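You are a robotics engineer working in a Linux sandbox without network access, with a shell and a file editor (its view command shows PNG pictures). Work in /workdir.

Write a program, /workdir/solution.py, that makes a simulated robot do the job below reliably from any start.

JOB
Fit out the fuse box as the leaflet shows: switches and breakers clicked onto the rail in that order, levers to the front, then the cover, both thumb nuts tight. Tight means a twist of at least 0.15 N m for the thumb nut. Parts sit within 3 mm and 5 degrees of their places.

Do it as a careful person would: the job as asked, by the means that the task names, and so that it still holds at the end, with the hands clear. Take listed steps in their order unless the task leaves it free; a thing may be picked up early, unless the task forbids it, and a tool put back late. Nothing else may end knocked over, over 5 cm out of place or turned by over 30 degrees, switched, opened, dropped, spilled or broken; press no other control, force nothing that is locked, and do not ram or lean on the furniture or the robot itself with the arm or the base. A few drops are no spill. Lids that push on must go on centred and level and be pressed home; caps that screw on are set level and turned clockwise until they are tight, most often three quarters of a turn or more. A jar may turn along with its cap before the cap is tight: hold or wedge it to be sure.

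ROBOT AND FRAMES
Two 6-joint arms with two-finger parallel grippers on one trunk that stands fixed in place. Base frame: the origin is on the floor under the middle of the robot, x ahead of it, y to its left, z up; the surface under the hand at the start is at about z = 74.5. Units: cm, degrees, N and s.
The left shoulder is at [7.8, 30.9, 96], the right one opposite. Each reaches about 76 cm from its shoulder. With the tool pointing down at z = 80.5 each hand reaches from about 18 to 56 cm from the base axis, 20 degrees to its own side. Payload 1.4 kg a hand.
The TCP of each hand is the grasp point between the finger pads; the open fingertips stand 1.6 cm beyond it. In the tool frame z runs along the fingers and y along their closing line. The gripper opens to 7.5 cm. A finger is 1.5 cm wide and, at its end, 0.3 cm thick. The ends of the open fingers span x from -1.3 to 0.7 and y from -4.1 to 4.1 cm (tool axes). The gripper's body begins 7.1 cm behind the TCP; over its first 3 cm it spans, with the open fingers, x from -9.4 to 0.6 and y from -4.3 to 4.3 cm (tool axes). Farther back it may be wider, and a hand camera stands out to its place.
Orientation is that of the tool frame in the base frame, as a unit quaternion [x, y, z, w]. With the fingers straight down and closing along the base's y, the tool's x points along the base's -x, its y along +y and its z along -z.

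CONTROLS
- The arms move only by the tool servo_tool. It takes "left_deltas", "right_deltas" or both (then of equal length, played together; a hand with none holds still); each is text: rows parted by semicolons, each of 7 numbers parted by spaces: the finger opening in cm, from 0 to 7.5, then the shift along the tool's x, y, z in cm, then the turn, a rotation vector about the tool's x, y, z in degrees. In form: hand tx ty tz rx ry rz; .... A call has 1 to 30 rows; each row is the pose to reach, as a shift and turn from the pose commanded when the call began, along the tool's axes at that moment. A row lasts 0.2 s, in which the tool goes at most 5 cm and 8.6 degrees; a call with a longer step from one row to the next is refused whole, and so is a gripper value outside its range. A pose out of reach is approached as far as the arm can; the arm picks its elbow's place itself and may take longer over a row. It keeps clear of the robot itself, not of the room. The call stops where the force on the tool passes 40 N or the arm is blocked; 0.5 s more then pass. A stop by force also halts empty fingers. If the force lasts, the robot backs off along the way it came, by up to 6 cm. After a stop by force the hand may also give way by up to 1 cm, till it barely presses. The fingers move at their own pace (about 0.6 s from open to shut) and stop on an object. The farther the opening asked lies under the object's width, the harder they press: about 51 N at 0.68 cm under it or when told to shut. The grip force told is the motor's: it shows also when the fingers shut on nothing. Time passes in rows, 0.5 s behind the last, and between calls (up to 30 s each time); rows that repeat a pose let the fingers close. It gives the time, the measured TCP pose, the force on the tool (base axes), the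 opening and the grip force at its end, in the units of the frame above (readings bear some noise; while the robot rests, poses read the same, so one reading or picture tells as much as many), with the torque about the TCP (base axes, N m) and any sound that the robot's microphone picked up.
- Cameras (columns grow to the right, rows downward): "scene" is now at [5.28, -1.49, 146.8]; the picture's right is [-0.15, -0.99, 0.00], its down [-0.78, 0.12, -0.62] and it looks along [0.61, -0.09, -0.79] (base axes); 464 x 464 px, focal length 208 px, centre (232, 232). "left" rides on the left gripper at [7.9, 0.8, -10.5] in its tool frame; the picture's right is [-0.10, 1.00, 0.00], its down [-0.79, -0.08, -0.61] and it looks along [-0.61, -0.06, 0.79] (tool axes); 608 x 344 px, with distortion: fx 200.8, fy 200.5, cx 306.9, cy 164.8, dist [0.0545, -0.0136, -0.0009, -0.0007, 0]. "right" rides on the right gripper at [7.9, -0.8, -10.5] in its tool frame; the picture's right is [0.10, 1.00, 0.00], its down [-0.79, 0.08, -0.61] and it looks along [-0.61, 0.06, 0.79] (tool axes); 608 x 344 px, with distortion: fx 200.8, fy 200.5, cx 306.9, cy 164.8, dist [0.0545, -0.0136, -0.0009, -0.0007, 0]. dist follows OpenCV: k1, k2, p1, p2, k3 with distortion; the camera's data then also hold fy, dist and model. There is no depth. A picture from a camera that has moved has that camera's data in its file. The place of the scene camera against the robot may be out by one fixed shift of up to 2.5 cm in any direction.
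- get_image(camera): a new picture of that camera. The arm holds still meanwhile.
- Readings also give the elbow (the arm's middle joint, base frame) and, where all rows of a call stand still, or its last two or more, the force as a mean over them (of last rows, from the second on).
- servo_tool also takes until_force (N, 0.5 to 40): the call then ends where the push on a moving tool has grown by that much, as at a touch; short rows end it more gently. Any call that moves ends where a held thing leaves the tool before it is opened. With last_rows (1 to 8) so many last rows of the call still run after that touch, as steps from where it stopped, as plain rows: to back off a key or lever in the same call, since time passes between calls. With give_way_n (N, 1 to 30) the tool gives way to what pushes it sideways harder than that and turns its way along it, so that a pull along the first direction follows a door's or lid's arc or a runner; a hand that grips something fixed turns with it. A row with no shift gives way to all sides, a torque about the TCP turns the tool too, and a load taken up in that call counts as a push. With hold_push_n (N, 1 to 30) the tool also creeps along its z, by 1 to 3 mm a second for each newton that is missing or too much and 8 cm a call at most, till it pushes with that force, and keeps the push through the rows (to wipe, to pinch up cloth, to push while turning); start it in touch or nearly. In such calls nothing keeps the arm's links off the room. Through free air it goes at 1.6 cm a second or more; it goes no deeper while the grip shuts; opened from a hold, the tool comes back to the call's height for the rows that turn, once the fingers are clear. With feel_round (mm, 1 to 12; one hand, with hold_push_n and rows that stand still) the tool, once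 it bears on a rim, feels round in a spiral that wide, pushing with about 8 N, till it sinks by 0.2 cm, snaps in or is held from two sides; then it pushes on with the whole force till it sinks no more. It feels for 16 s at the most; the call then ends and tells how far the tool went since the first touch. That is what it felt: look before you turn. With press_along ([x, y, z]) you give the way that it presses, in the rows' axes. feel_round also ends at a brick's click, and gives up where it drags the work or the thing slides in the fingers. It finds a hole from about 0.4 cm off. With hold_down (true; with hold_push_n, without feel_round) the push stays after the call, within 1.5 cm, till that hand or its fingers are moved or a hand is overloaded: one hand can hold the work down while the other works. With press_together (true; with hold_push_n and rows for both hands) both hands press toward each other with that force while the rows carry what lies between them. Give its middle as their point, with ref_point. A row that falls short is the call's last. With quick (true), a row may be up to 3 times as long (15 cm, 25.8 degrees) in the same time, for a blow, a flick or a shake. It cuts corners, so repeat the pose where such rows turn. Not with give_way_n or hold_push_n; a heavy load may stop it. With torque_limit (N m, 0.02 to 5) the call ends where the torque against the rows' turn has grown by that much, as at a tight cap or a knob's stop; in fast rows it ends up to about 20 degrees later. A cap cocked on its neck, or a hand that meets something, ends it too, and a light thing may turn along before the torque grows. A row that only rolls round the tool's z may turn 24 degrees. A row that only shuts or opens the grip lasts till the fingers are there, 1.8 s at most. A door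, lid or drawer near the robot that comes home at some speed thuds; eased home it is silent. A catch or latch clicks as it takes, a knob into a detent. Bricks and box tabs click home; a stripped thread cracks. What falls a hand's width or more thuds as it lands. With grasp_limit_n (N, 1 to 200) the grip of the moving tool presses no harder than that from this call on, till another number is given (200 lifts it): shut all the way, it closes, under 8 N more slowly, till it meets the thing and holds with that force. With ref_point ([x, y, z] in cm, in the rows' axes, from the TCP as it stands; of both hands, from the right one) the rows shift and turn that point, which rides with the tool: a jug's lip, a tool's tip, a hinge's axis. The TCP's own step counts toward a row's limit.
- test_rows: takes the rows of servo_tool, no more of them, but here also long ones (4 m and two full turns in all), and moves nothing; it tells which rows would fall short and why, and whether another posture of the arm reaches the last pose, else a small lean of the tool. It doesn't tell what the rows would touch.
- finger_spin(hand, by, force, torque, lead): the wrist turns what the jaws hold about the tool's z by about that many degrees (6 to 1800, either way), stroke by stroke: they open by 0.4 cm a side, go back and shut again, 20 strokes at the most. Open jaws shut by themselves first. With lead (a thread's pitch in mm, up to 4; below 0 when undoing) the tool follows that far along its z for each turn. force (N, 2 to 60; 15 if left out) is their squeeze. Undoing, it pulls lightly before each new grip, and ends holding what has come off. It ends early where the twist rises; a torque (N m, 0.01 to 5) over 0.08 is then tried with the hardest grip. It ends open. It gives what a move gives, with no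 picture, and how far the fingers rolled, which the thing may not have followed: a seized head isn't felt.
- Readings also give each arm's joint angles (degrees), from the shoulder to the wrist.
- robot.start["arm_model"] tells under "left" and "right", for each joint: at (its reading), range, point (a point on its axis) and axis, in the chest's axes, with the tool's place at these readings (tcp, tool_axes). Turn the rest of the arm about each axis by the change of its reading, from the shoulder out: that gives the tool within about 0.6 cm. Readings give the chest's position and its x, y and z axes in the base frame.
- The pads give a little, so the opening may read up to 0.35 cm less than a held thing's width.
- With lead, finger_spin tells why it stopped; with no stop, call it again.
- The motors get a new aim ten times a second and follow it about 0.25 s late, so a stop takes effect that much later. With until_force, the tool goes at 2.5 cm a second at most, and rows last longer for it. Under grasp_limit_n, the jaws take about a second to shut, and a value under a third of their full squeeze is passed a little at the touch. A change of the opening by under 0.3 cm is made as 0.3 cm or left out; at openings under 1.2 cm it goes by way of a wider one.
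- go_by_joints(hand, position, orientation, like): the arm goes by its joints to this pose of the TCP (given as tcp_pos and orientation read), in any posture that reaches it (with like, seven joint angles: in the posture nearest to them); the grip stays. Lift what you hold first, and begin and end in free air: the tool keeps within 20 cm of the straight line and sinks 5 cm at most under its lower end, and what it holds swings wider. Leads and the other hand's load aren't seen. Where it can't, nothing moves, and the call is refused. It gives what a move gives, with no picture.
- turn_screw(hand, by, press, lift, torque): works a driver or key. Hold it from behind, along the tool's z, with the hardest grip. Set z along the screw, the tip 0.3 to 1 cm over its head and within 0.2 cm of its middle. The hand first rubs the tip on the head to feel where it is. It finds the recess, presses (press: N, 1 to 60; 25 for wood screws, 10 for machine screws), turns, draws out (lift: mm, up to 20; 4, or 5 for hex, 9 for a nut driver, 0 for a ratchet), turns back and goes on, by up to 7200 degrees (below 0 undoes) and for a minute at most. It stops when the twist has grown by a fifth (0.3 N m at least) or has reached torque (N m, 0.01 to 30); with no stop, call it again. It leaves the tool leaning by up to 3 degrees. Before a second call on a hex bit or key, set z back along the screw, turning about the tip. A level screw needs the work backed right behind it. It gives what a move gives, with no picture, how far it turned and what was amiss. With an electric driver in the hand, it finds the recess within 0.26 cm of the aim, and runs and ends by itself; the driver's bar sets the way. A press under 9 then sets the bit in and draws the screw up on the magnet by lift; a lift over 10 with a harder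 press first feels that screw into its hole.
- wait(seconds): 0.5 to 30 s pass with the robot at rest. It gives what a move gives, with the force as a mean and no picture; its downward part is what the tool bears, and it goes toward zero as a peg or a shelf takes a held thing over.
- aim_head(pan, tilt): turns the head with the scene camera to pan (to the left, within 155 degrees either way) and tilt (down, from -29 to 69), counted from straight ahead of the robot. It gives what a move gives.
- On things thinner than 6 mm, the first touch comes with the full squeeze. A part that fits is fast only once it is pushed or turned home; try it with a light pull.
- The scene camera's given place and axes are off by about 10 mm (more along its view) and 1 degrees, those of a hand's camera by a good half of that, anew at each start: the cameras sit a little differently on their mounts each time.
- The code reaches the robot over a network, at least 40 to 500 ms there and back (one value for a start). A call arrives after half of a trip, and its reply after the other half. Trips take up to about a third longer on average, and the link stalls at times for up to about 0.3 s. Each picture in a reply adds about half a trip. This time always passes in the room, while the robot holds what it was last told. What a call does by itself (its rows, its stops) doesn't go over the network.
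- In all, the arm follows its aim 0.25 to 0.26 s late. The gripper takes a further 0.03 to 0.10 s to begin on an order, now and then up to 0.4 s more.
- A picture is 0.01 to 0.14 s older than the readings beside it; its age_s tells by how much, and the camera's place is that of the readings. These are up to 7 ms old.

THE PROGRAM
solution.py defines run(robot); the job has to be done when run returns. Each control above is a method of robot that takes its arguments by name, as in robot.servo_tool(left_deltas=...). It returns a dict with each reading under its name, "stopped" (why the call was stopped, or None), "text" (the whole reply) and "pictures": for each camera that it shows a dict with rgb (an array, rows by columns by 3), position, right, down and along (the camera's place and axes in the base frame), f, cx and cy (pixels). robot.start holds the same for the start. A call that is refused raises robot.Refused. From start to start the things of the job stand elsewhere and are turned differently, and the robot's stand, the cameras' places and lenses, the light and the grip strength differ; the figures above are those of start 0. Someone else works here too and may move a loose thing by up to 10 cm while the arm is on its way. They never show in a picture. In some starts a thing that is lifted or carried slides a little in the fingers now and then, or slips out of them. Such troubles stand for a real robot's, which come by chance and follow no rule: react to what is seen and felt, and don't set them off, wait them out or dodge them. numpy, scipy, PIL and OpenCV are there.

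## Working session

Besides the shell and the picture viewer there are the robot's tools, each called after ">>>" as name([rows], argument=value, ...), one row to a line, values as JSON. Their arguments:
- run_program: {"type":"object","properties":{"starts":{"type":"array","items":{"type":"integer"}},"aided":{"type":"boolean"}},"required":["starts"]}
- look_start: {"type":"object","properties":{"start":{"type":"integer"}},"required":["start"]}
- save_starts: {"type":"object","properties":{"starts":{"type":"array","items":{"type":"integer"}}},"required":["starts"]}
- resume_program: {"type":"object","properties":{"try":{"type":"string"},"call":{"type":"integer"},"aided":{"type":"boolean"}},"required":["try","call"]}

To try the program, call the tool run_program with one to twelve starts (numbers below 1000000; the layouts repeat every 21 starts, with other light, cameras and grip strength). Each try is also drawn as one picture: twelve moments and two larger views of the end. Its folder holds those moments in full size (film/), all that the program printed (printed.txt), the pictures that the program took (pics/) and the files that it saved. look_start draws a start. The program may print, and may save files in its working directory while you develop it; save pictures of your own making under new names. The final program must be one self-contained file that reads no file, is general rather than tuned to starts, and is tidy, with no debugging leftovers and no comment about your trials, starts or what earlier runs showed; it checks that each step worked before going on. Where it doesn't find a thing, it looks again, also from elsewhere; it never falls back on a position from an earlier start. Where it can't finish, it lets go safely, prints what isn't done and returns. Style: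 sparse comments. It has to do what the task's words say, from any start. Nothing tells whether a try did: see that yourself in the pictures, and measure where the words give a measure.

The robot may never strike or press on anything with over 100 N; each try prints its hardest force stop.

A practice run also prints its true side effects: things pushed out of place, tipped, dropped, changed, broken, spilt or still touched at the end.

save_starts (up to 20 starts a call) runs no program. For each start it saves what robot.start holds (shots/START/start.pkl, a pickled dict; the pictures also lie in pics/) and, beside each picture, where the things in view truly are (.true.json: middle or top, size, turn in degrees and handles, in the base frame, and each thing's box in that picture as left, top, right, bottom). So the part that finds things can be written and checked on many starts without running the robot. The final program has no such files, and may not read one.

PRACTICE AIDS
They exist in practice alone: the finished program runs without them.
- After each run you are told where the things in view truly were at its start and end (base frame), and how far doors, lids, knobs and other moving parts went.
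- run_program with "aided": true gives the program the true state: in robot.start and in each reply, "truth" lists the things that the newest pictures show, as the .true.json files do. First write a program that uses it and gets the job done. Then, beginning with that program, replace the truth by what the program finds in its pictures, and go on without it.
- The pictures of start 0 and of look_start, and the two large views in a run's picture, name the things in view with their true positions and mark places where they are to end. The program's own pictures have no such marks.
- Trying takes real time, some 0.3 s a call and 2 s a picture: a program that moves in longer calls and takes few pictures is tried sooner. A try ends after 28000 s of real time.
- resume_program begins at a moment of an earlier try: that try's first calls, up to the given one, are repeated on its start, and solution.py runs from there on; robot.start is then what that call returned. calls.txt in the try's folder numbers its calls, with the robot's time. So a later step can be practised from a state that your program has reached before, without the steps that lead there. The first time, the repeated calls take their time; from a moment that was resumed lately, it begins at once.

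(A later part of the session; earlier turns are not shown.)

```bash
cd /workdir; mkdir -p tools v; cat > tools/lay.py <<'E'
import json,pickle,sys
for s in range(21):
    try: d=pickle.load(open(f'shots/{s}/start.pkl','rb'))
    except: continue
    th={}
    for c in ['scene','left','right']:
        for t in json.load(open(f'shots/{s}/pics/000_{c}.true.json'))['things']:
            th[(t['name'],tuple(t.get('centre',t.get('top',[]))))]=t
    print('==',s,d['left_tcp_pos'],d['right_tcp_pos'],d['head pan, tilt'],d['chest position'],d['pictures']['scene']['position'],d['pictures']['scene']['f'],d['pictures']['left']['f'])
    for k,t in th.items():
        print('   ',k[0],k[1],t.get('size'),t.get('yaw'),t.get('foot_top_z'))
E
python3 tools/lay.py; python3 -c "
from PIL import Image
for k in range(2):
    W=Image.new('RGB',(464*4,464*3))
    for i in range(12):
        s=k*12+i
        if s<20: W.paste(Image.open(f'shots/{s}/pics/000_scene.png'),(464*(i%4),464*(i//4)))
    W.save(f'v/all{k}.png')
Image.open('shots/0/pics/000_scene.png').crop((100,120,400,320)).resize((1500,1000),Image.LANCZOS).save('v/a.png')
"
```

```text
== 0 [28.29, 42.82, 96.88] [33.0, -21.83, 99.98] [-8.5, 51.9] [0.01, -0.02, 95.99] [  5.28  -1.49 146.8 ] 208.1 200.8
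    fuse box cover (53.5, -55.5, 77.5) [27.0, 15.0, 1.9] -90.0 [76.6, 78.5]
    red main switch (60.1, 17.3, 79.3) [3.6, 8.2, 7.3] -84.0 [75.6, 82.9]
    orange safety switch (58.6, 32.2, 79.3) [3.6, 8.2, 7.3] -84.0 [75.6, 82.9]
    purple breaker (48.1, 20.7, 79.3) [1.8, 8.2, 7.3] -84.0 [75.6, 82.9]
    yellow breaker (47.0, 32.1, 79.3) [1.8, 8.2, 7.3] -84.0 [75.6, 82.9]
    blue breaker (59.3, 24.8, 79.3) [1.8, 8.2, 7.3] -84.0 [75.6, 82.9]
    black breaker (48.6, 15.2, 79.3) [1.8, 8.2, 7.3] -84.0 [75.6, 82.9]
    green breaker (47.5, 26.4, 79.3) [1.8, 8.2, 7.3] -84.0 [75.6, 82.9]
    thumb nut (43.0, -50.5, 76.8) [2.4, 2.4, 2.9] -90.0 [75.4, 78.3]
    thumb nut (43.0, -60.5, 76.8) [2.4, 2.4, 2.9] -90.0 [75.4, 78.3]
    fuse box (54.0, -22.5, 78.8) [30.0, 18.0, 8.5] -90.0 [74.5, 83.0]
    breaker board (53.6, 24.2, 75.3) [22.0, 22.0, 1.6] -84.0 [74.5, 76.1]
    vice handle (59.3, 64.0, 77.7) None None None
== 1 [21.29, 51.14, 97.02] [26.58, -6.34, 101.63] [2.9, 59.2] [-0.01, 0.01, 96.0] [  4.2    0.45 145.61] 217.1 200.8
    fuse box cover (49.3, -36.0, 77.5) [27.0, 15.0, 1.9] -92.0 [76.6, 78.5]
    red main switch (51.6, 36.5, 79.3) [3.6, 8.2, 7.3] -91.0 [75.6, 82.9]
    orange safety switch (52.0, 51.5, 79.3) [3.6, 8.2, 7.3] -91.0 [75.6, 82.9]
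    purple breaker (40.1, 41.3, 79.3) [1.8, 8.2, 7.3] -91.0 [75.6, 82.9]
    yellow breaker (40.4, 52.8, 79.3) [1.8, 8.2, 7.3] -91.0 [75.6, 82.9]
    blue breaker (51.8, 44.0, 79.3) [1.8, 8.2, 7.3] -91.0 [75.6, 82.9]
    black breaker (40.0, 35.8, 79.3) [1.8, 8.2, 7.3] -91.0 [75.6, 82.9]
    green breaker (40.3, 47.1, 79.3) [1.8, 8.2, 7.3] -91.0 [75.6, 82.9]
    thumb nut (37.6, -30.5, 76.6) [2.4, 2.4, 2.9] -171.0 [75.4, 77.8]
    thumb nut (35.0, -42.9, 75.6) [2.4, 2.4, 2.9] 179.0 [73.6, 77.6]
    breaker board (46.0, 44.1, 75.3) [22.0, 22.0, 1.6] -91.0 [74.5, 76.1]
    fuse box (49.0, -2.5, 78.8) [30.0, 18.0, 8.5] -90.0 [74.5, 83.0]
    cover board (47.3, -35.9, 75.5) [29.0, 20.0, 2.1] -92.0 [74.5, 76.6]
== 2 [25.53, 46.95, 96.96] [30.04, -14.62, 97.05] [-0.3, 44.8] [-0.01, -0.01, 96.0] [ 6.390e+00 -6.000e-02  1.481e+02] 201.3 200.8
    fuse box cover (53.5, -46.5, 77.5) [27.0, 15.0, 1.9] -90.0 [76.6, 78.5]
    red main switch (59.0, 26.5, 79.3) [3.6, 8.2, 7.3] -94.0 [75.6, 82.9]
    orange safety switch (60.0, 41.4, 79.3) [3.6, 8.2, 7.3] -94.0 [75.6, 82.9]
    purple breaker (47.8, 31.7, 79.3) [1.8, 8.2, 7.3] -94.0 [75.6, 82.9]
    yellow breaker (48.5, 43.2, 79.3) [1.8, 8.2, 7.3] -94.0 [75.6, 82.9]
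    blue breaker (59.5, 33.9, 79.3) [1.8, 8.2, 7.3] -94.0 [75.6, 82.9]
    black breaker (47.4, 26.2, 79.3) [1.8, 8.2, 7.3] -94.0 [75.6, 82.9]
    green breaker (48.1, 37.5, 79.3) [1.8, 8.2, 7.3] -94.0 [75.6, 82.9]
    thumb nut (43.0, -41.5, 76.8) [2.4, 2.4, 2.9] -90.0 [75.4, 78.3]
    thumb nut (43.6, -48.2, 76.6) [2.4, 2.4, 2.9] 0.0 [75.4, 77.8]
    fuse box (54.0, -12.5, 78.8) [30.0, 18.0, 8.5] -90.0 [74.5, 83.0]
    breaker board (53.7, 34.3, 75.3) [22.0, 22.0, 1.6] -94.0 [74.5, 76.1]
    cover board (51.5, -46.5, 75.5) [29.0, 20.0, 2.1] -90.0 [74.5, 76.6]
== 3 [22.08, 50.38, 102.11] [29.35, -41.48, 96.7] [4.4, 60.6] [-0.0, 0.01, 96.0] [  3.95   0.65 145.4 ] 180.5 200.8
    fuse box cover (54.6, -36.5, 77.5) [27.0, 15.0, 1.9] -91.0 [76.6, 78.5]
    red main switch (58.8, 36.7, 79.3) [3.6, 8.2, 7.3] -90.0 [75.6, 82.9]
    orange safety switch (58.9, 51.7, 79.3) [3.6, 8.2, 7.3] -90.0 [75.6, 82.9]
    purple breaker (47.2, 41.3, 79.3) [1.8, 8.2, 7.3] -90.0 [75.6, 82.9]
    yellow breaker (47.3, 52.8, 79.3) [1.8, 8.2, 7.3] -90.0 [75.6, 82.9]
    blue breaker (58.9, 44.2, 79.3) [1.8, 8.2, 7.3] -90.0 [75.6, 82.9]
    black breaker (47.2, 35.8, 79.3) [1.8, 8.2, 7.3] -90.0 [75.6, 82.9]
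    green breaker (47.3, 47.1, 79.3) [1.8, 8.2, 7.3] -90.0 [75.6, 82.9]
    thumb nut (44.2, -31.3, 76.8) [2.4, 2.4, 2.9] -91.0 [75.4, 78.3]
    thumb nut (42.4, -41.2, 76.6) [2.4, 2.4, 2.9] 80.0 [75.2, 78.0]
    cover board (52.6, -36.4, 75.5) [29.0, 20.0, 2.1] -91.0 [74.5, 76.6]
    breaker board (53.1, 44.3, 75.3) [22.0, 22.0, 1.6] -90.0 [74.5, 76.1]
    polishing rag (43.2, -82.9, 96.1) None None None
== 4 [25.48, 47.12, 96.8] [30.35, -13.62, 101.15] [-2.0, 59.1] [-0.02, -0.0, 96.0] [  4.22  -0.3  145.62] 197.0 200.8
    fuse box cover (48.5, -45.5, 77.5) [27.0, 15.0, 1.9] -90.0 [76.6, 78.5]
    red main switch (55.2, 26.5, 79.3) [3.6, 8.2, 7.3] -90.0 [75.6, 82.9]
    orange safety switch (55.2, 41.5, 79.3) [3.6, 8.2, 7.3] -90.0 [75.6, 82.9]
    purple breaker (43.6, 31.0, 79.3) [1.8, 8.2, 7.3] -90.0 [75.6, 82.9]
    yellow breaker (43.6, 42.5, 79.3) [1.8, 8.2, 7.3] -90.0 [75.6, 82.9]
    blue breaker (55.2, 34.0, 79.3) [1.8, 8.2, 7.3] -90.0 [75.6, 82.9]
    black breaker (43.6, 25.5, 79.3) [1.8, 8.2, 7.3] -90.0 [75.6, 82.9]
    green breaker (43.6, 36.8, 79.3) [1.8, 8.2, 7.3] -90.0 [75.6, 82.9]
    thumb nut (38.0, -40.5, 76.8) [2.4, 2.4, 2.9] -90.0 [75.4, 78.3]
    thumb nut (37.0, -48.3, 76.6) [2.4, 2.4, 2.9] -134.0 [75.4, 77.8]
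    fuse box (49.0, -12.5, 78.8) [30.0, 18.0, 8.5] -90.0 [74.5, 83.0]
    breaker board (49.4, 34.0, 75.3) [22.0, 22.0, 1.6] -90.0 [74.5, 76.1]
    vice handle (54.3, 74.0, 77.7) None None None
    cover board (46.5, -45.5, 75.5) [29.0, 20.0, 2.1] -90.0 [74.5, 76.6]
== 5 [23.78, 49.15, 96.96] [28.2, -43.27, 100.12] [0.4, 57.3] [-0.01, 0.02, 95.99] [4.5300e+00 6.0000e-02 1.4591e+02] 233.2 200.8
    fuse box cover (53.5, -40.5, 77.5) [27.0, 15.0, 1.9] -90.0 [76.6, 78.5]
    red main switch (58.5, 31.8, 79.3) [3.6, 8.2, 7.3] -91.0 [75.6, 82.9]
    orange safety switch (58.7, 46.8, 79.3) [3.6, 8.2, 7.3] -91.0 [75.6, 82.9]
    purple breaker (47.0, 36.5, 79.3) [1.8, 8.2, 7.3] -91.0 [75.6, 82.9]
    yellow breaker (47.1, 48.0, 79.3) [1.8, 8.2, 7.3] -91.0 [75.6, 82.9]
    blue breaker (58.6, 39.3, 79.3) [1.8, 8.2, 7.3] -91.0 [75.6, 82.9]
    black breaker (46.9, 31.0, 79.3) [1.8, 8.2, 7.3] -91.0 [75.6, 82.9]
    green breaker (47.0, 42.3, 79.3) [1.8, 8.2, 7.3] -91.0 [75.6, 82.9]
    thumb nut (43.0, -35.5, 76.8) [2.4, 2.4, 2.9] -90.0 [75.4, 78.3]
    thumb nut (43.0, -45.5, 76.8) [2.4, 2.4, 2.9] -90.0 [75.4, 78.3]
    cover board (51.5, -40.5, 75.5) [29.0, 20.0, 2.1] -90.0 [74.5, 76.6]
    breaker board (52.8, 39.4, 75.3) [22.0, 22.0, 1.6] -91.0 [74.5, 76.1]
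== 6 [25.49, 47.09, 96.97] [31.47, -10.98, 97.05] [-1.7, 60.1] [-0.01, 0.0, 96.0] [  4.05  -0.25 145.46] 238.9 200.8
    fuse box cover (53.5, -45.5, 77.5) [27.0, 15.0, 1.9] -90.0 [76.6, 78.5]
    red main switch (59.6, 26.8, 79.3) [3.6, 8.2, 7.3] -90.0 [75.6, 82.9]
    orange safety switch (59.5, 41.8, 79.3) [3.6, 8.2, 7.3] -90.0 [75.6, 82.9]
    purple breaker (47.9, 31.3, 79.3) [1.8, 8.2, 7.3] -90.0 [75.6, 82.9]
    yellow breaker (47.9, 42.8, 79.3) [1.8, 8.2, 7.3] -90.0 [75.6, 82.9]
    blue breaker (59.5, 34.3, 79.3) [1.8, 8.2, 7.3] -90.0 [75.6, 82.9]
    black breaker (48.0, 25.8, 79.3) [1.8, 8.2, 7.3] -90.0 [75.6, 82.9]
    green breaker (47.9, 37.1, 79.3) [1.8, 8.2, 7.3] -90.0 [75.6, 82.9]
    thumb nut (43.0, -40.5, 76.8) [2.4, 2.4, 2.9] -90.0 [75.4, 78.3]
    thumb nut (43.0, -50.5, 76.8) [2.4, 2.4, 2.9] -90.0 [75.4, 78.3]
    fuse box (54.0, -12.5, 78.8) [30.0, 18.0, 8.5] -90.0 [74.5, 83.0]
    breaker board (53.7, 34.3, 75.3) [22.0, 22.0, 1.6] -90.0 [74.5, 76.1]
== 7 [24.02, 49.22, 96.95] [31.23, -11.82, 97.04] [0.9, 50.2] [-0.0, -0.02, 96.01] [  5.64   0.16 147.1 ] 177.3 200.8
    fuse box cover (53.5, -40.5, 77.5) [27.0, 15.0, 1.9] -90.0 [76.6, 78.5]
    red main switch (59.7, 31.3, 79.3) [3.6, 8.2, 7.3] -91.0 [75.6, 82.9]
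    orange safety switch (60.0, 46.3, 79.3) [3.6, 8.2, 7.3] -91.0 [75.6, 82.9]
    purple breaker (48.2, 36.1, 79.3) [1.8, 8.2, 7.3] -91.0 [75.6, 82.9]
    yellow breaker (48.5, 47.6, 79.3) [1.8, 8.2, 7.3] -91.0 [75.6, 82.9]
    blue breaker (59.9, 38.8, 79.3) [1.8, 8.2, 7.3] -91.0 [75.6, 82.9]
    black breaker (48.1, 30.6, 79.3) [1.8, 8.2, 7.3] -91.0 [75.6, 82.9]
    green breaker (48.3, 41.9, 79.3) [1.8, 8.2, 7.3] -91.0 [75.6, 82.9]
    thumb nut (43.0, -35.5, 76.8) [2.4, 2.4, 2.9] -90.0 [75.4, 78.3]
    thumb nut (43.0, -45.5, 76.8) [2.4, 2.4, 2.9] -90.0 [75.4, 78.3]
    fuse box (54.0, -7.5, 78.8) [30.0, 18.0, 8.5] -90.0 [74.5, 83.0]
    breaker board (54.1, 38.9, 75.3) [22.0, 22.0, 1.6] -91.0 [74.5, 76.1]
    cover board (51.5, -40.5, 75.5) [29.0, 20.0, 2.1] -90.0 [74.5, 76.6]
== 8 [21.91, 51.03, 99.11] [29.21, -41.0, 96.71] [2.0, 53.4] [-0.02, -0.01, 96.01] [  5.16   0.34 146.55] 203.3 200.8
    fuse box cover (48.5, -35.5, 77.5) [27.0, 15.0, 1.9] -90.0 [76.6, 78.5]
    red main switch (53.6, 35.2, 79.3) [3.6, 8.2, 7.3] -91.0 [75.6, 82.9]
    orange safety switch (53.8, 50.2, 79.3) [3.6, 8.2, 7.3] -91.0 [75.6, 82.9]
    purple breaker (42.1, 39.8, 79.3) [1.8, 8.2, 7.3] -91.0 [75.6, 82.9]
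    yellow breaker (42.2, 51.3, 79.3) [1.8, 8.2, 7.3] -91.0 [75.6, 82.9]
    blue breaker (53.7, 42.7, 79.3) [1.8, 8.2, 7.3] -91.0 [75.6, 82.9]
    black breaker (42.0, 34.3, 79.3) [1.8, 8.2, 7.3] -91.0 [75.6, 82.9]
    green breaker (42.1, 45.6, 79.3) [1.8, 8.2, 7.3] -91.0 [75.6, 82.9]
    thumb nut (35.9, -31.0, 76.0) [2.4, 2.4, 2.9] 133.0 [74.0, 78.0]
    thumb nut (27.4, -39.6, 75.7) [2.4, 2.4, 2.9] 164.0 [74.2, 77.3]
    cover board (46.5, -35.5, 75.5) [29.0, 20.0, 2.1] -90.0 [74.5, 76.6]
    breaker board (47.9, 42.8, 75.3) [22.0, 22.0, 1.6] -91.0 [74.5, 76.1]
    polishing rag (38.2, -82.9, 96.1) None None None
== 9 [23.53, 49.33, 96.96] [31.96, -9.55, 97.02] [0.9, 55.8] [-0.0, 0.01, 95.99] [  4.79   0.15 146.15] 205.4 200.8
    fuse box cover (48.5, -40.5, 77.5) [27.0, 15.0, 1.9] -90.0 [76.6, 78.5]
    red main switch (53.4, 32.3, 79.3) [3.6, 8.2, 7.3] -85.0 [75.6, 82.9]
    orange safety switch (52.0, 47.2, 79.3) [3.6, 8.2, 7.3] -85.0 [75.6, 82.9]
    purple breaker (41.5, 35.7, 79.3) [1.8, 8.2, 7.3] -85.0 [75.6, 82.9]
    yellow breaker (40.4, 47.1, 79.3) [1.8, 8.2, 7.3] -85.0 [75.6, 82.9]
    blue breaker (52.7, 39.8, 79.3) [1.8, 8.2, 7.3] -85.0 [75.6, 82.9]
    black breaker (42.0, 30.2, 79.3) [1.8, 8.2, 7.3] -85.0 [75.6, 82.9]
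    green breaker (40.9, 41.5, 79.3) [1.8, 8.2, 7.3] -85.0 [75.6, 82.9]
    thumb nut (38.0, -35.5, 76.8) [2.4, 2.4, 2.9] -90.0 [75.4, 78.3]
    thumb nut (38.0, -45.5, 76.8) [2.4, 2.4, 2.9] -90.0 [75.4, 78.3]
    fuse box (49.0, -7.5, 78.8) [30.0, 18.0, 8.5] -90.0 [74.5, 83.0]
    breaker board (47.0, 39.2, 75.3) [22.0, 22.0, 1.6] -85.0 [74.5, 76.1]
    cover board (46.5, -40.5, 75.5) [29.0, 20.0, 2.1] -90.0 [74.5, 76.6]
== 10 [23.8, 49.36, 98.99] [28.23, -43.19, 97.01] [-1.3, 62.7] [0.0, -0.01, 96.0] [  3.59  -0.18 145.08] 183.7 200.8
    fuse box cover (48.5, -40.5, 77.5) [27.0, 15.0, 1.9] -90.0 [76.6, 78.5]
    red main switch (54.6, 31.4, 79.3) [3.6, 8.2, 7.3] -87.0 [75.6, 82.9]
    orange safety switch (53.9, 46.4, 79.3) [3.6, 8.2, 7.3] -87.0 [75.6, 82.9]
    purple breaker (42.8, 35.3, 79.3) [1.8, 8.2, 7.3] -87.0 [75.6, 82.9]
    yellow breaker (42.2, 46.8, 79.3) [1.8, 8.2, 7.3] -87.0 [75.6, 82.9]
    blue breaker (54.2, 38.9, 79.3) [1.8, 8.2, 7.3] -87.0 [75.6, 82.9]
    black breaker (43.1, 29.8, 79.3) [1.8, 8.2, 7.3] -87.0 [75.6, 82.9]
    green breaker (42.5, 41.1, 79.3) [1.8, 8.2, 7.3] -87.0 [75.6, 82.9]
    thumb nut (38.0, -35.5, 76.8) [2.4, 2.4, 2.9] -90.0 [75.4, 78.3]
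    thumb nut (38.0, -45.5, 76.8) [2.4, 2.4, 2.9] -90.0 [75.4, 78.3]
    cover board (46.5, -40.5, 75.5) [29.0, 20.0, 2.1] -90.0 [74.5, 76.6]
    breaker board (48.4, 38.6, 75.3) [22.0, 22.0, 1.6] -87.0 [74.5, 76.1]
== 11 [25.64, 47.11, 101.24] [26.62, -45.37, 100.41] [-2.7, 64.0] [-0.01, 0.0, 96.0] [  3.34  -0.37 144.9 ] 211.9 200.8
    fuse box cover (55.2, -46.4, 77.5) [27.0, 15.0, 1.9] -94.0 [76.6, 78.5]
    red main switch (58.0, 27.7, 79.3) [3.6, 8.2, 7.3] -84.0 [75.6, 82.9]
    orange safety switch (56.4, 42.6, 79.3) [3.6, 8.2, 7.3] -84.0 [75.6, 82.9]
    purple breaker (46.0, 31.0, 79.3) [1.8, 8.2, 7.3] -84.0 [75.6, 82.9]
    yellow breaker (44.8, 42.4, 79.3) [1.8, 8.2, 7.3] -84.0 [75.6, 82.9]
    blue breaker (57.2, 35.2, 79.3) [1.8, 8.2, 7.3] -84.0 [75.6, 82.9]
    black breaker (46.6, 25.5, 79.3) [1.8, 8.2, 7.3] -84.0 [75.6, 82.9]
    green breaker (45.4, 36.7, 79.3) [1.8, 8.2, 7.3] -84.0 [75.6, 82.9]
    thumb nut (45.0, -40.7, 76.8) [2.4, 2.4, 2.9] -94.0 [75.4, 78.3]
    thumb nut (43.6, -47.6, 76.6) [2.4, 2.4, 2.9] -70.0 [75.4, 77.8]
    cover board (53.2, -46.2, 75.5) [29.0, 20.0, 2.1] -94.0 [74.5, 76.6]
    breaker board (51.4, 34.6, 75.3) [22.0, 22.0, 1.6] -84.0 [74.5, 76.1]
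== 12 [21.61, 51.07, 99.39] [26.83, -4.77, 97.09] [5.4, 63.7] [0.01, -0.01, 95.99] [  3.37   0.75 144.94] 176.3 200.8
    fuse box cover (48.5, -35.5, 77.5) [27.0, 15.0, 1.9] -90.0 [76.6, 78.5]
    red main switch (53.9, 36.4, 79.3) [3.6, 8.2, 7.3] -89.0 [75.6, 82.9]
    orange safety switch (53.7, 51.4, 79.3) [3.6, 8.2, 7.3] -89.0 [75.6, 82.9]
    purple breaker (42.2, 40.8, 79.3) [1.8, 8.2, 7.3] -89.0 [75.6, 82.9]
    yellow breaker (42.1, 52.3, 79.3) [1.8, 8.2, 7.3] -89.0 [75.6, 82.9]
    blue breaker (53.8, 43.9, 79.3) [1.8, 8.2, 7.3] -89.0 [75.6, 82.9]
    black breaker (42.3, 35.3, 79.3) [1.8, 8.2, 7.3] -89.0 [75.6, 82.9]
    green breaker (42.2, 46.6, 79.3) [1.8, 8.2, 7.3] -89.0 [75.6, 82.9]
    thumb nut (38.0, -30.5, 76.8) [2.4, 2.4, 2.9] -90.0 [75.4, 78.3]
    thumb nut (38.0, -40.5, 76.8) [2.4, 2.4, 2.9] -90.0 [75.4, 78.3]
    fuse box (49.0, -2.5, 78.8) [30.0, 18.0, 8.5] -90.0 [74.5, 83.0]
    breaker board (48.0, 43.9, 75.3) [22.0, 22.0, 1.6] -89.0 [74.5, 76.1]
    cover board (46.5, -35.5, 75.5) [29.0, 20.0, 2.1] -90.0 [74.5, 76.6]
== 13 [21.77, 50.35, 99.44] [29.28, -41.19, 96.64] [3.9, 61.6] [-0.0, -0.01, 95.99] [  3.76   0.58 145.24] 180.6 200.8
    fuse box cover (53.5, -35.5, 77.5) [27.0, 15.0, 1.9] -90.0 [76.6, 78.5]
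    red main switch (58.3, 37.1, 79.3) [3.6, 8.2, 7.3] -87.0 [75.6, 82.9]
    orange safety switch (57.5, 52.1, 79.3) [3.6, 8.2, 7.3] -87.0 [75.6, 82.9]
    purple breaker (46.5, 41.0, 79.3) [1.8, 8.2, 7.3] -87.0 [75.6, 82.9]
    yellow breaker (45.9, 52.5, 79.3) [1.8, 8.2, 7.3] -87.0 [75.6, 82.9]
    blue breaker (57.9, 44.6, 79.3) [1.8, 8.2, 7.3] -87.0 [75.6, 82.9]
    black breaker (46.8, 35.5, 79.3) [1.8, 8.2, 7.3] -87.0 [75.6, 82.9]
    green breaker (46.2, 46.8, 79.3) [1.8, 8.2, 7.3] -87.0 [75.6, 82.9]
    thumb nut (43.0, -30.5, 76.8) [2.4, 2.4, 2.9] -90.0 [75.4, 78.3]
    thumb nut (43.0, -40.5, 76.8) [2.4, 2.4, 2.9] -90.0 [75.4, 78.3]
    cover board (51.5, -35.5, 75.5) [29.0, 20.0, 2.1] -90.0 [74.5, 76.6]
    breaker board (52.1, 44.3, 75.3) [22.0, 22.0, 1.6] -87.0 [74.5, 76.1]
    polishing rag (43.2, -82.9, 96.1) None None None
== 14 [23.9, 48.81, 99.51] [28.09, -43.63, 101.23] [0.6, 51.1] [0.01, 0.0, 96.0] [5.5200e+00 1.1000e-01 1.4695e+02] 193.7 200.8
    fuse box cover (53.5, -40.5, 77.5) [27.0, 15.0, 1.9] -90.0 [76.6, 78.5]
    red main switch (59.3, 31.0, 79.3) [3.6, 8.2, 7.3] -90.0 [75.6, 82.9]
    orange safety switch (59.3, 46.0, 79.3) [3.6, 8.2, 7.3] -90.0 [75.6, 82.9]
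    purple breaker (47.7, 35.5, 79.3) [1.8, 8.2, 7.3] -90.0 [75.6, 82.9]
    yellow breaker (47.7, 47.0, 79.3) [1.8, 8.2, 7.3] -90.0 [75.6, 82.9]
    blue breaker (59.3, 38.5, 79.3) [1.8, 8.2, 7.3] -90.0 [75.6, 82.9]
    black breaker (47.7, 30.0, 79.3) [1.8, 8.2, 7.3] -90.0 [75.6, 82.9]
    green breaker (47.7, 41.3, 79.3) [1.8, 8.2, 7.3] -90.0 [75.6, 82.9]
    thumb nut (43.0, -35.5, 76.8) [2.4, 2.4, 2.9] -90.0 [75.4, 78.3]
    thumb nut (42.9, -42.5, 76.6) [2.4, 2.4, 2.9] -180.0 [75.4, 77.8]
    cover board (51.5, -40.5, 75.5) [29.0, 20.0, 2.1] -90.0 [74.5, 76.6]
    breaker board (53.5, 38.5, 75.3) [22.0, 22.0, 1.6] -90.0 [74.5, 76.1]
== 15 [23.68, 49.12, 97.09] [28.05, -43.15, 96.76] [-3.1, 59.5] [0.01, -0.01, 95.98] [  4.15  -0.47 145.56] 201.5 200.8
    fuse box cover (48.5, -40.5, 77.5) [27.0, 15.0, 1.9] -90.0 [76.6, 78.5]
    red main switch (54.3, 31.0, 79.3) [3.6, 8.2, 7.3] -90.0 [75.6, 82.9]
    orange safety switch (54.3, 46.0, 79.3) [3.6, 8.2, 7.3] -90.0 [75.6, 82.9]
    purple breaker (42.7, 35.5, 79.3) [1.8, 8.2, 7.3] -90.0 [75.6, 82.9]
    yellow breaker (42.7, 47.0, 79.3) [1.8, 8.2, 7.3] -90.0 [75.6, 82.9]
    blue breaker (54.3, 38.5, 79.3) [1.8, 8.2, 7.3] -90.0 [75.6, 82.9]
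    black breaker (42.7, 30.0, 79.3) [1.8, 8.2, 7.3] -90.0 [75.6, 82.9]
    green breaker (42.7, 41.3, 79.3) [1.8, 8.2, 7.3] -90.0 [75.6, 82.9]
    thumb nut (38.0, -35.5, 76.8) [2.4, 2.4, 2.9] -90.0 [75.4, 78.3]
    thumb nut (38.0, -45.5, 76.8) [2.4, 2.4, 2.9] -90.0 [75.4, 78.3]
    cover board (46.5, -40.5, 75.5) [29.0, 20.0, 2.1] -90.0 [74.5, 76.6]
    breaker board (48.5, 38.5, 75.3) [22.0, 22.0, 1.6] -90.0 [74.5, 76.1]
== 16 [25.78, 46.94, 96.93] [29.97, -14.85, 97.03] [-3.2, 49.1] [0.0, -0.0, 95.99] [  5.8   -0.58 147.31] 226.9 200.8
    fuse box cover (53.5, -45.5, 77.5) [27.0, 15.0, 1.9] -90.0 [76.6, 78.5]
    red main switch (59.7, 26.2, 79.3) [3.6, 8.2, 7.3] -87.0 [75.6, 82.9]
    orange safety switch (58.9, 41.1, 79.3) [3.6, 8.2, 7.3] -87.0 [75.6, 82.9]
    purple breaker (47.9, 30.0, 79.3) [1.8, 8.2, 7.3] -87.0 [75.6, 82.9]
    yellow breaker (47.3, 41.5, 79.3) [1.8, 8.2, 7.3] -87.0 [75.6, 82.9]
    blue breaker (59.3, 33.6, 79.3) [1.8, 8.2, 7.3] -87.0 [75.6, 82.9]
    black breaker (48.2, 24.5, 79.3) [1.8, 8.2, 7.3] -87.0 [75.6, 82.9]
    green breaker (47.6, 35.8, 79.3) [1.8, 8.2, 7.3] -87.0 [75.6, 82.9]
    thumb nut (43.0, -40.5, 76.8) [2.4, 2.4, 2.9] -90.0 [75.4, 78.3]
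    thumb nut (43.0, -50.5, 76.8) [2.4, 2.4, 2.9] -90.0 [75.4, 78.3]
    fuse box (54.0, -12.5, 78.8) [30.0, 18.0, 8.5] -90.0 [74.5, 83.0]
    breaker board (53.5, 33.3, 75.3) [22.0, 22.0, 1.6] -87.0 [74.5, 76.1]
    cover board (51.5, -45.5, 75.5) [29.0, 20.0, 2.1] -90.0 [74.5, 76.6]
== 17 [23.69, 49.12, 97.02] [28.25, -43.24, 96.88] [-2.5, 46.3] [-0.01, -0.0, 95.99] [  6.19  -0.47 147.83] 186.5 200.8
    fuse box cover (48.5, -40.5, 77.5) [27.0, 15.0, 1.9] -90.0 [76.6, 78.5]
    red main switch (54.3, 31.0, 79.3) [3.6, 8.2, 7.3] -90.0 [75.6, 82.9]
    orange safety switch (54.3, 46.0, 79.3) [3.6, 8.2, 7.3] -90.0 [75.6, 82.9]
    purple breaker (42.7, 35.5, 79.3) [1.8, 8.2, 7.3] -90.0 [75.6, 82.9]
    yellow breaker (42.7, 47.0, 79.3) [1.8, 8.2, 7.3] -90.0 [75.6, 82.9]
    blue breaker (54.3, 38.5, 79.3) [1.8, 8.2, 7.3] -90.0 [75.6, 82.9]
    black breaker (42.7, 30.0, 79.3) [1.8, 8.2, 7.3] -90.0 [75.6, 82.9]
    green breaker (42.7, 41.3, 79.3) [1.8, 8.2, 7.3] -90.0 [75.6, 82.9]
    thumb nut (38.0, -35.5, 76.8) [2.4, 2.4, 2.9] -90.0 [75.4, 78.3]
    thumb nut (38.0, -45.5, 76.8) [2.4, 2.4, 2.9] -90.0 [75.4, 78.3]
    cover board (46.5, -40.5, 75.5) [29.0, 20.0, 2.1] -90.0 [74.5, 76.6]
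    breaker board (48.5, 38.5, 75.3) [22.0, 22.0, 1.6] -90.0 [74.5, 76.1]
== 18 [27.21, 45.22, 96.97] [34.19, -19.62, 97.01] [-8.4, 52.1] [0.0, 0.02, 96.0] [  5.26  -1.46 146.78] 213.6 200.8
    fuse box cover (53.5, -50.5, 77.5) [27.0, 15.0, 1.9] -90.0 [76.6, 78.5]
    red main switch (60.0, 22.3, 79.3) [3.6, 8.2, 7.3] -87.0 [75.6, 82.9]
    orange safety switch (59.3, 37.3, 79.3) [3.6, 8.2, 7.3] -87.0 [75.6, 82.9]
    purple breaker (48.2, 26.3, 79.3) [1.8, 8.2, 7.3] -87.0 [75.6, 82.9]
    yellow breaker (47.7, 37.7, 79.3) [1.8, 8.2, 7.3] -87.0 [75.6, 82.9]
    blue breaker (59.7, 29.8, 79.3) [1.8, 8.2, 7.3] -87.0 [75.6, 82.9]
    black breaker (48.5, 20.8, 79.3) [1.8, 8.2, 7.3] -87.0 [75.6, 82.9]
    green breaker (48.0, 32.0, 79.3) [1.8, 8.2, 7.3] -87.0 [75.6, 82.9]
    thumb nut (43.0, -45.5, 76.8) [2.4, 2.4, 2.9] -90.0 [75.4, 78.3]
    thumb nut (38.0, -56.9, 75.7) [2.4, 2.4, 2.9] 52.0 [74.0, 77.4]
    fuse box (54.0, -17.5, 78.8) [30.0, 18.0, 8.5] -90.0 [74.5, 83.0]
    breaker board (53.9, 29.5, 75.3) [22.0, 22.0, 1.6] -87.0 [74.5, 76.1]
    cover board (51.5, -50.5, 75.5) [29.0, 20.0, 2.1] -90.0 [74.5, 76.6]
    vice handle (59.3, 69.0, 77.7) None None None
== 19 [23.79, 48.81, 102.37] [31.79, -9.48, 97.05] [3.8, 66.6] [-0.02, -0.01, 95.99] [  2.83   0.49 144.55] 173.3 200.8
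    fuse box cover (53.5, -40.5, 77.5) [27.0, 15.0, 1.9] -90.0 [76.6, 78.5]
    red main switch (58.6, 32.0, 79.3) [3.6, 8.2, 7.3] -85.0 [75.6, 82.9]
    orange safety switch (57.4, 46.9, 79.3) [3.6, 8.2, 7.3] -85.0 [75.6, 82.9]
    purple breaker (46.7, 35.5, 79.3) [1.8, 8.2, 7.3] -85.0 [75.6, 82.9]
    yellow breaker (45.7, 47.0, 79.3) [1.8, 8.2, 7.3] -85.0 [75.6, 82.9]
    blue breaker (58.0, 39.5, 79.3) [1.8, 8.2, 7.3] -85.0 [75.6, 82.9]
    black breaker (47.2, 30.0, 79.3) [1.8, 8.2, 7.3] -85.0 [75.6, 82.9]
    green breaker (46.2, 41.3, 79.3) [1.8, 8.2, 7.3] -85.0 [75.6, 82.9]
    thumb nut (43.0, -35.5, 76.8) [2.4, 2.4, 2.9] -90.0 [75.4, 78.3]
    thumb nut (43.0, -45.5, 76.8) [2.4, 2.4, 2.9] -90.0 [75.4, 78.3]
    fuse box (54.0, -7.5, 78.8) [30.0, 18.0, 8.5] -90.0 [74.5, 83.0]
    breaker board (52.2, 39.0, 75.3) [22.0, 22.0, 1.6] -85.0 [74.5, 76.1]
    cover board (51.5, -40.5, 75.5) [29.0, 20.0, 2.1] -90.0 [74.5, 76.6]
```

View /workdir/v/all0.png

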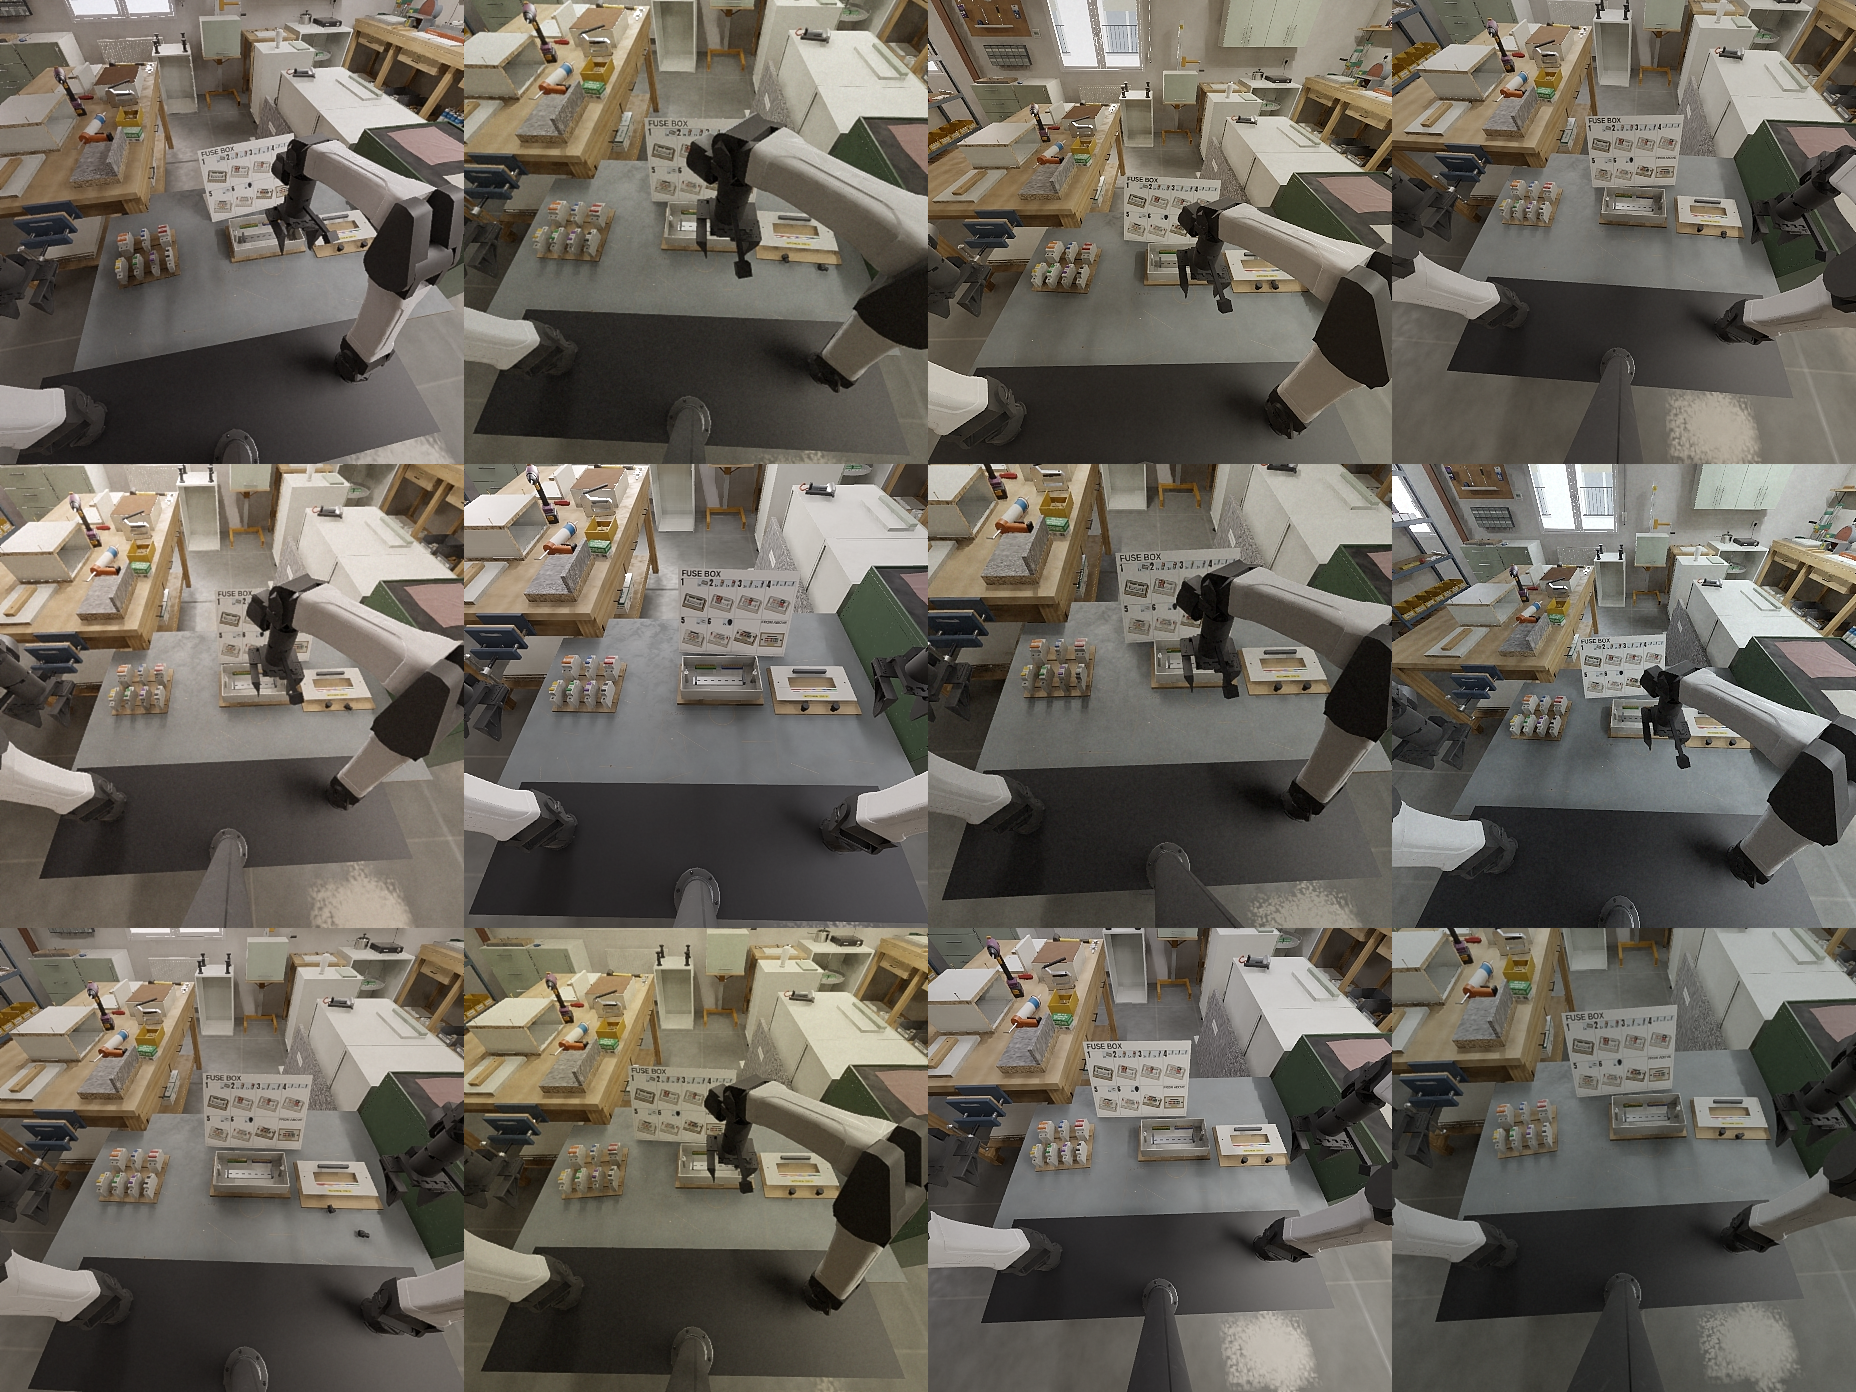

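View /workdir/v/a.png

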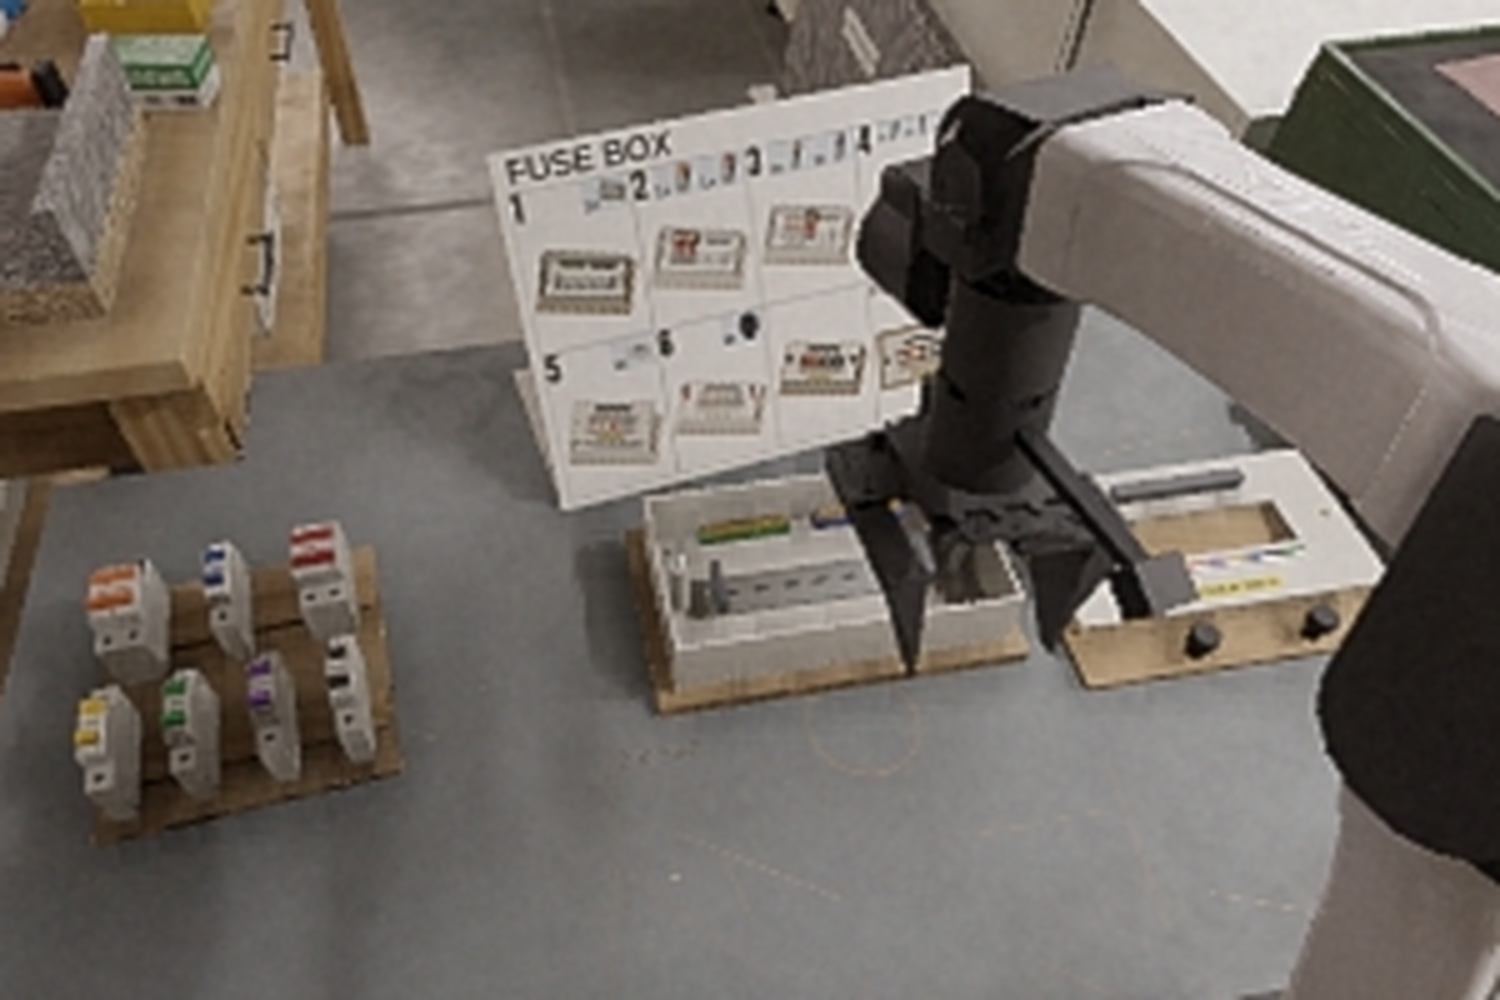

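```bash
cd /workdir; python3 - <<'E'
import json
for s in range(20):
    o=set()
    for c in ['scene','left','right']:
        for t in json.load(open(f'shots/{s}/pics/000_{c}.true.json'))['things']:
            if 'nut' in t['name'] and t['tilt']!=0: o.add(str({k:v for k,v in t.items() if k not in('box','name','size')}))
    if o: print(s,o)
from PIL import Image
import numpy as np,pickle
W=Image.new('RGB',(1800,1350))
i=0
for s in [3,5,8,10,11,13,14,15,17]:
    d=pickle.load(open(f'shots/{s}/start.pkl','rb'))['pictures']['scene']
    cov=[t for t in json.load(open(f'shots/{s}/pics/000_scene.true.json'))['things'] if t['name']=='fuse box cover'][0]['centre']
    p=np.array([cov[0]+20,cov[1]+33,88])-d['position']
    u=d['cx']+d['f']*p@d['right']/(p@d['along']);v=d['cy']+d['f']*p@d['down']/(p@d['along'])
    W.paste(Image.fromarray(d['rgb']).crop((int(u-72),int(v-54),int(u+72),int(v+54))).resize((600,450),Image.LANCZOS),(600*(i%3),450*(i//3)));i+=1
W.save('v/a.png')
E
```

```text
1 {"{'centre': [37.6, -30.5, 76.6], 'yaw': -171.0, 'tilt': 90, 'foot_top_z': [75.4, 77.8]}", "{'centre': [35.0, -42.9, 75.6], 'yaw': 179.0, 'tilt': 75, 'foot_top_z': [73.6, 77.6]}"}
2 {"{'centre': [43.6, -48.2, 76.6], 'yaw': 0.0, 'tilt': 90, 'foot_top_z': [75.4, 77.8]}"}
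3 {"{'centre': [42.4, -41.2, 76.6], 'yaw': 80.0, 'tilt': 90, 'foot_top_z': [75.2, 78.0]}"}
4 {"{'centre': [37.0, -48.3, 76.6], 'yaw': -134.0, 'tilt': 90, 'foot_top_z': [75.4, 77.8]}"}
8 {"{'centre': [35.9, -31.0, 76.0], 'yaw': 133.0, 'tilt': 106, 'foot_top_z': [74.0, 78.0]}", "{'centre': [27.4, -39.6, 75.7], 'yaw': 164.0, 'tilt': 90, 'foot_top_z': [74.2, 77.3]}"}
11 {"{'centre': [43.6, -47.6, 76.6], 'yaw': -70.0, 'tilt': 90, 'foot_top_z': [75.4, 77.8]}"}
14 {"{'centre': [42.9, -42.5, 76.6], 'yaw': -180.0, 'tilt': 90, 'foot_top_z': [75.4, 77.8]}"}
18 {"{'centre': [38.0, -56.9, 75.7], 'yaw': 52.0, 'tilt': 90, 'foot_top_z': [74.0, 77.4]}"}
```

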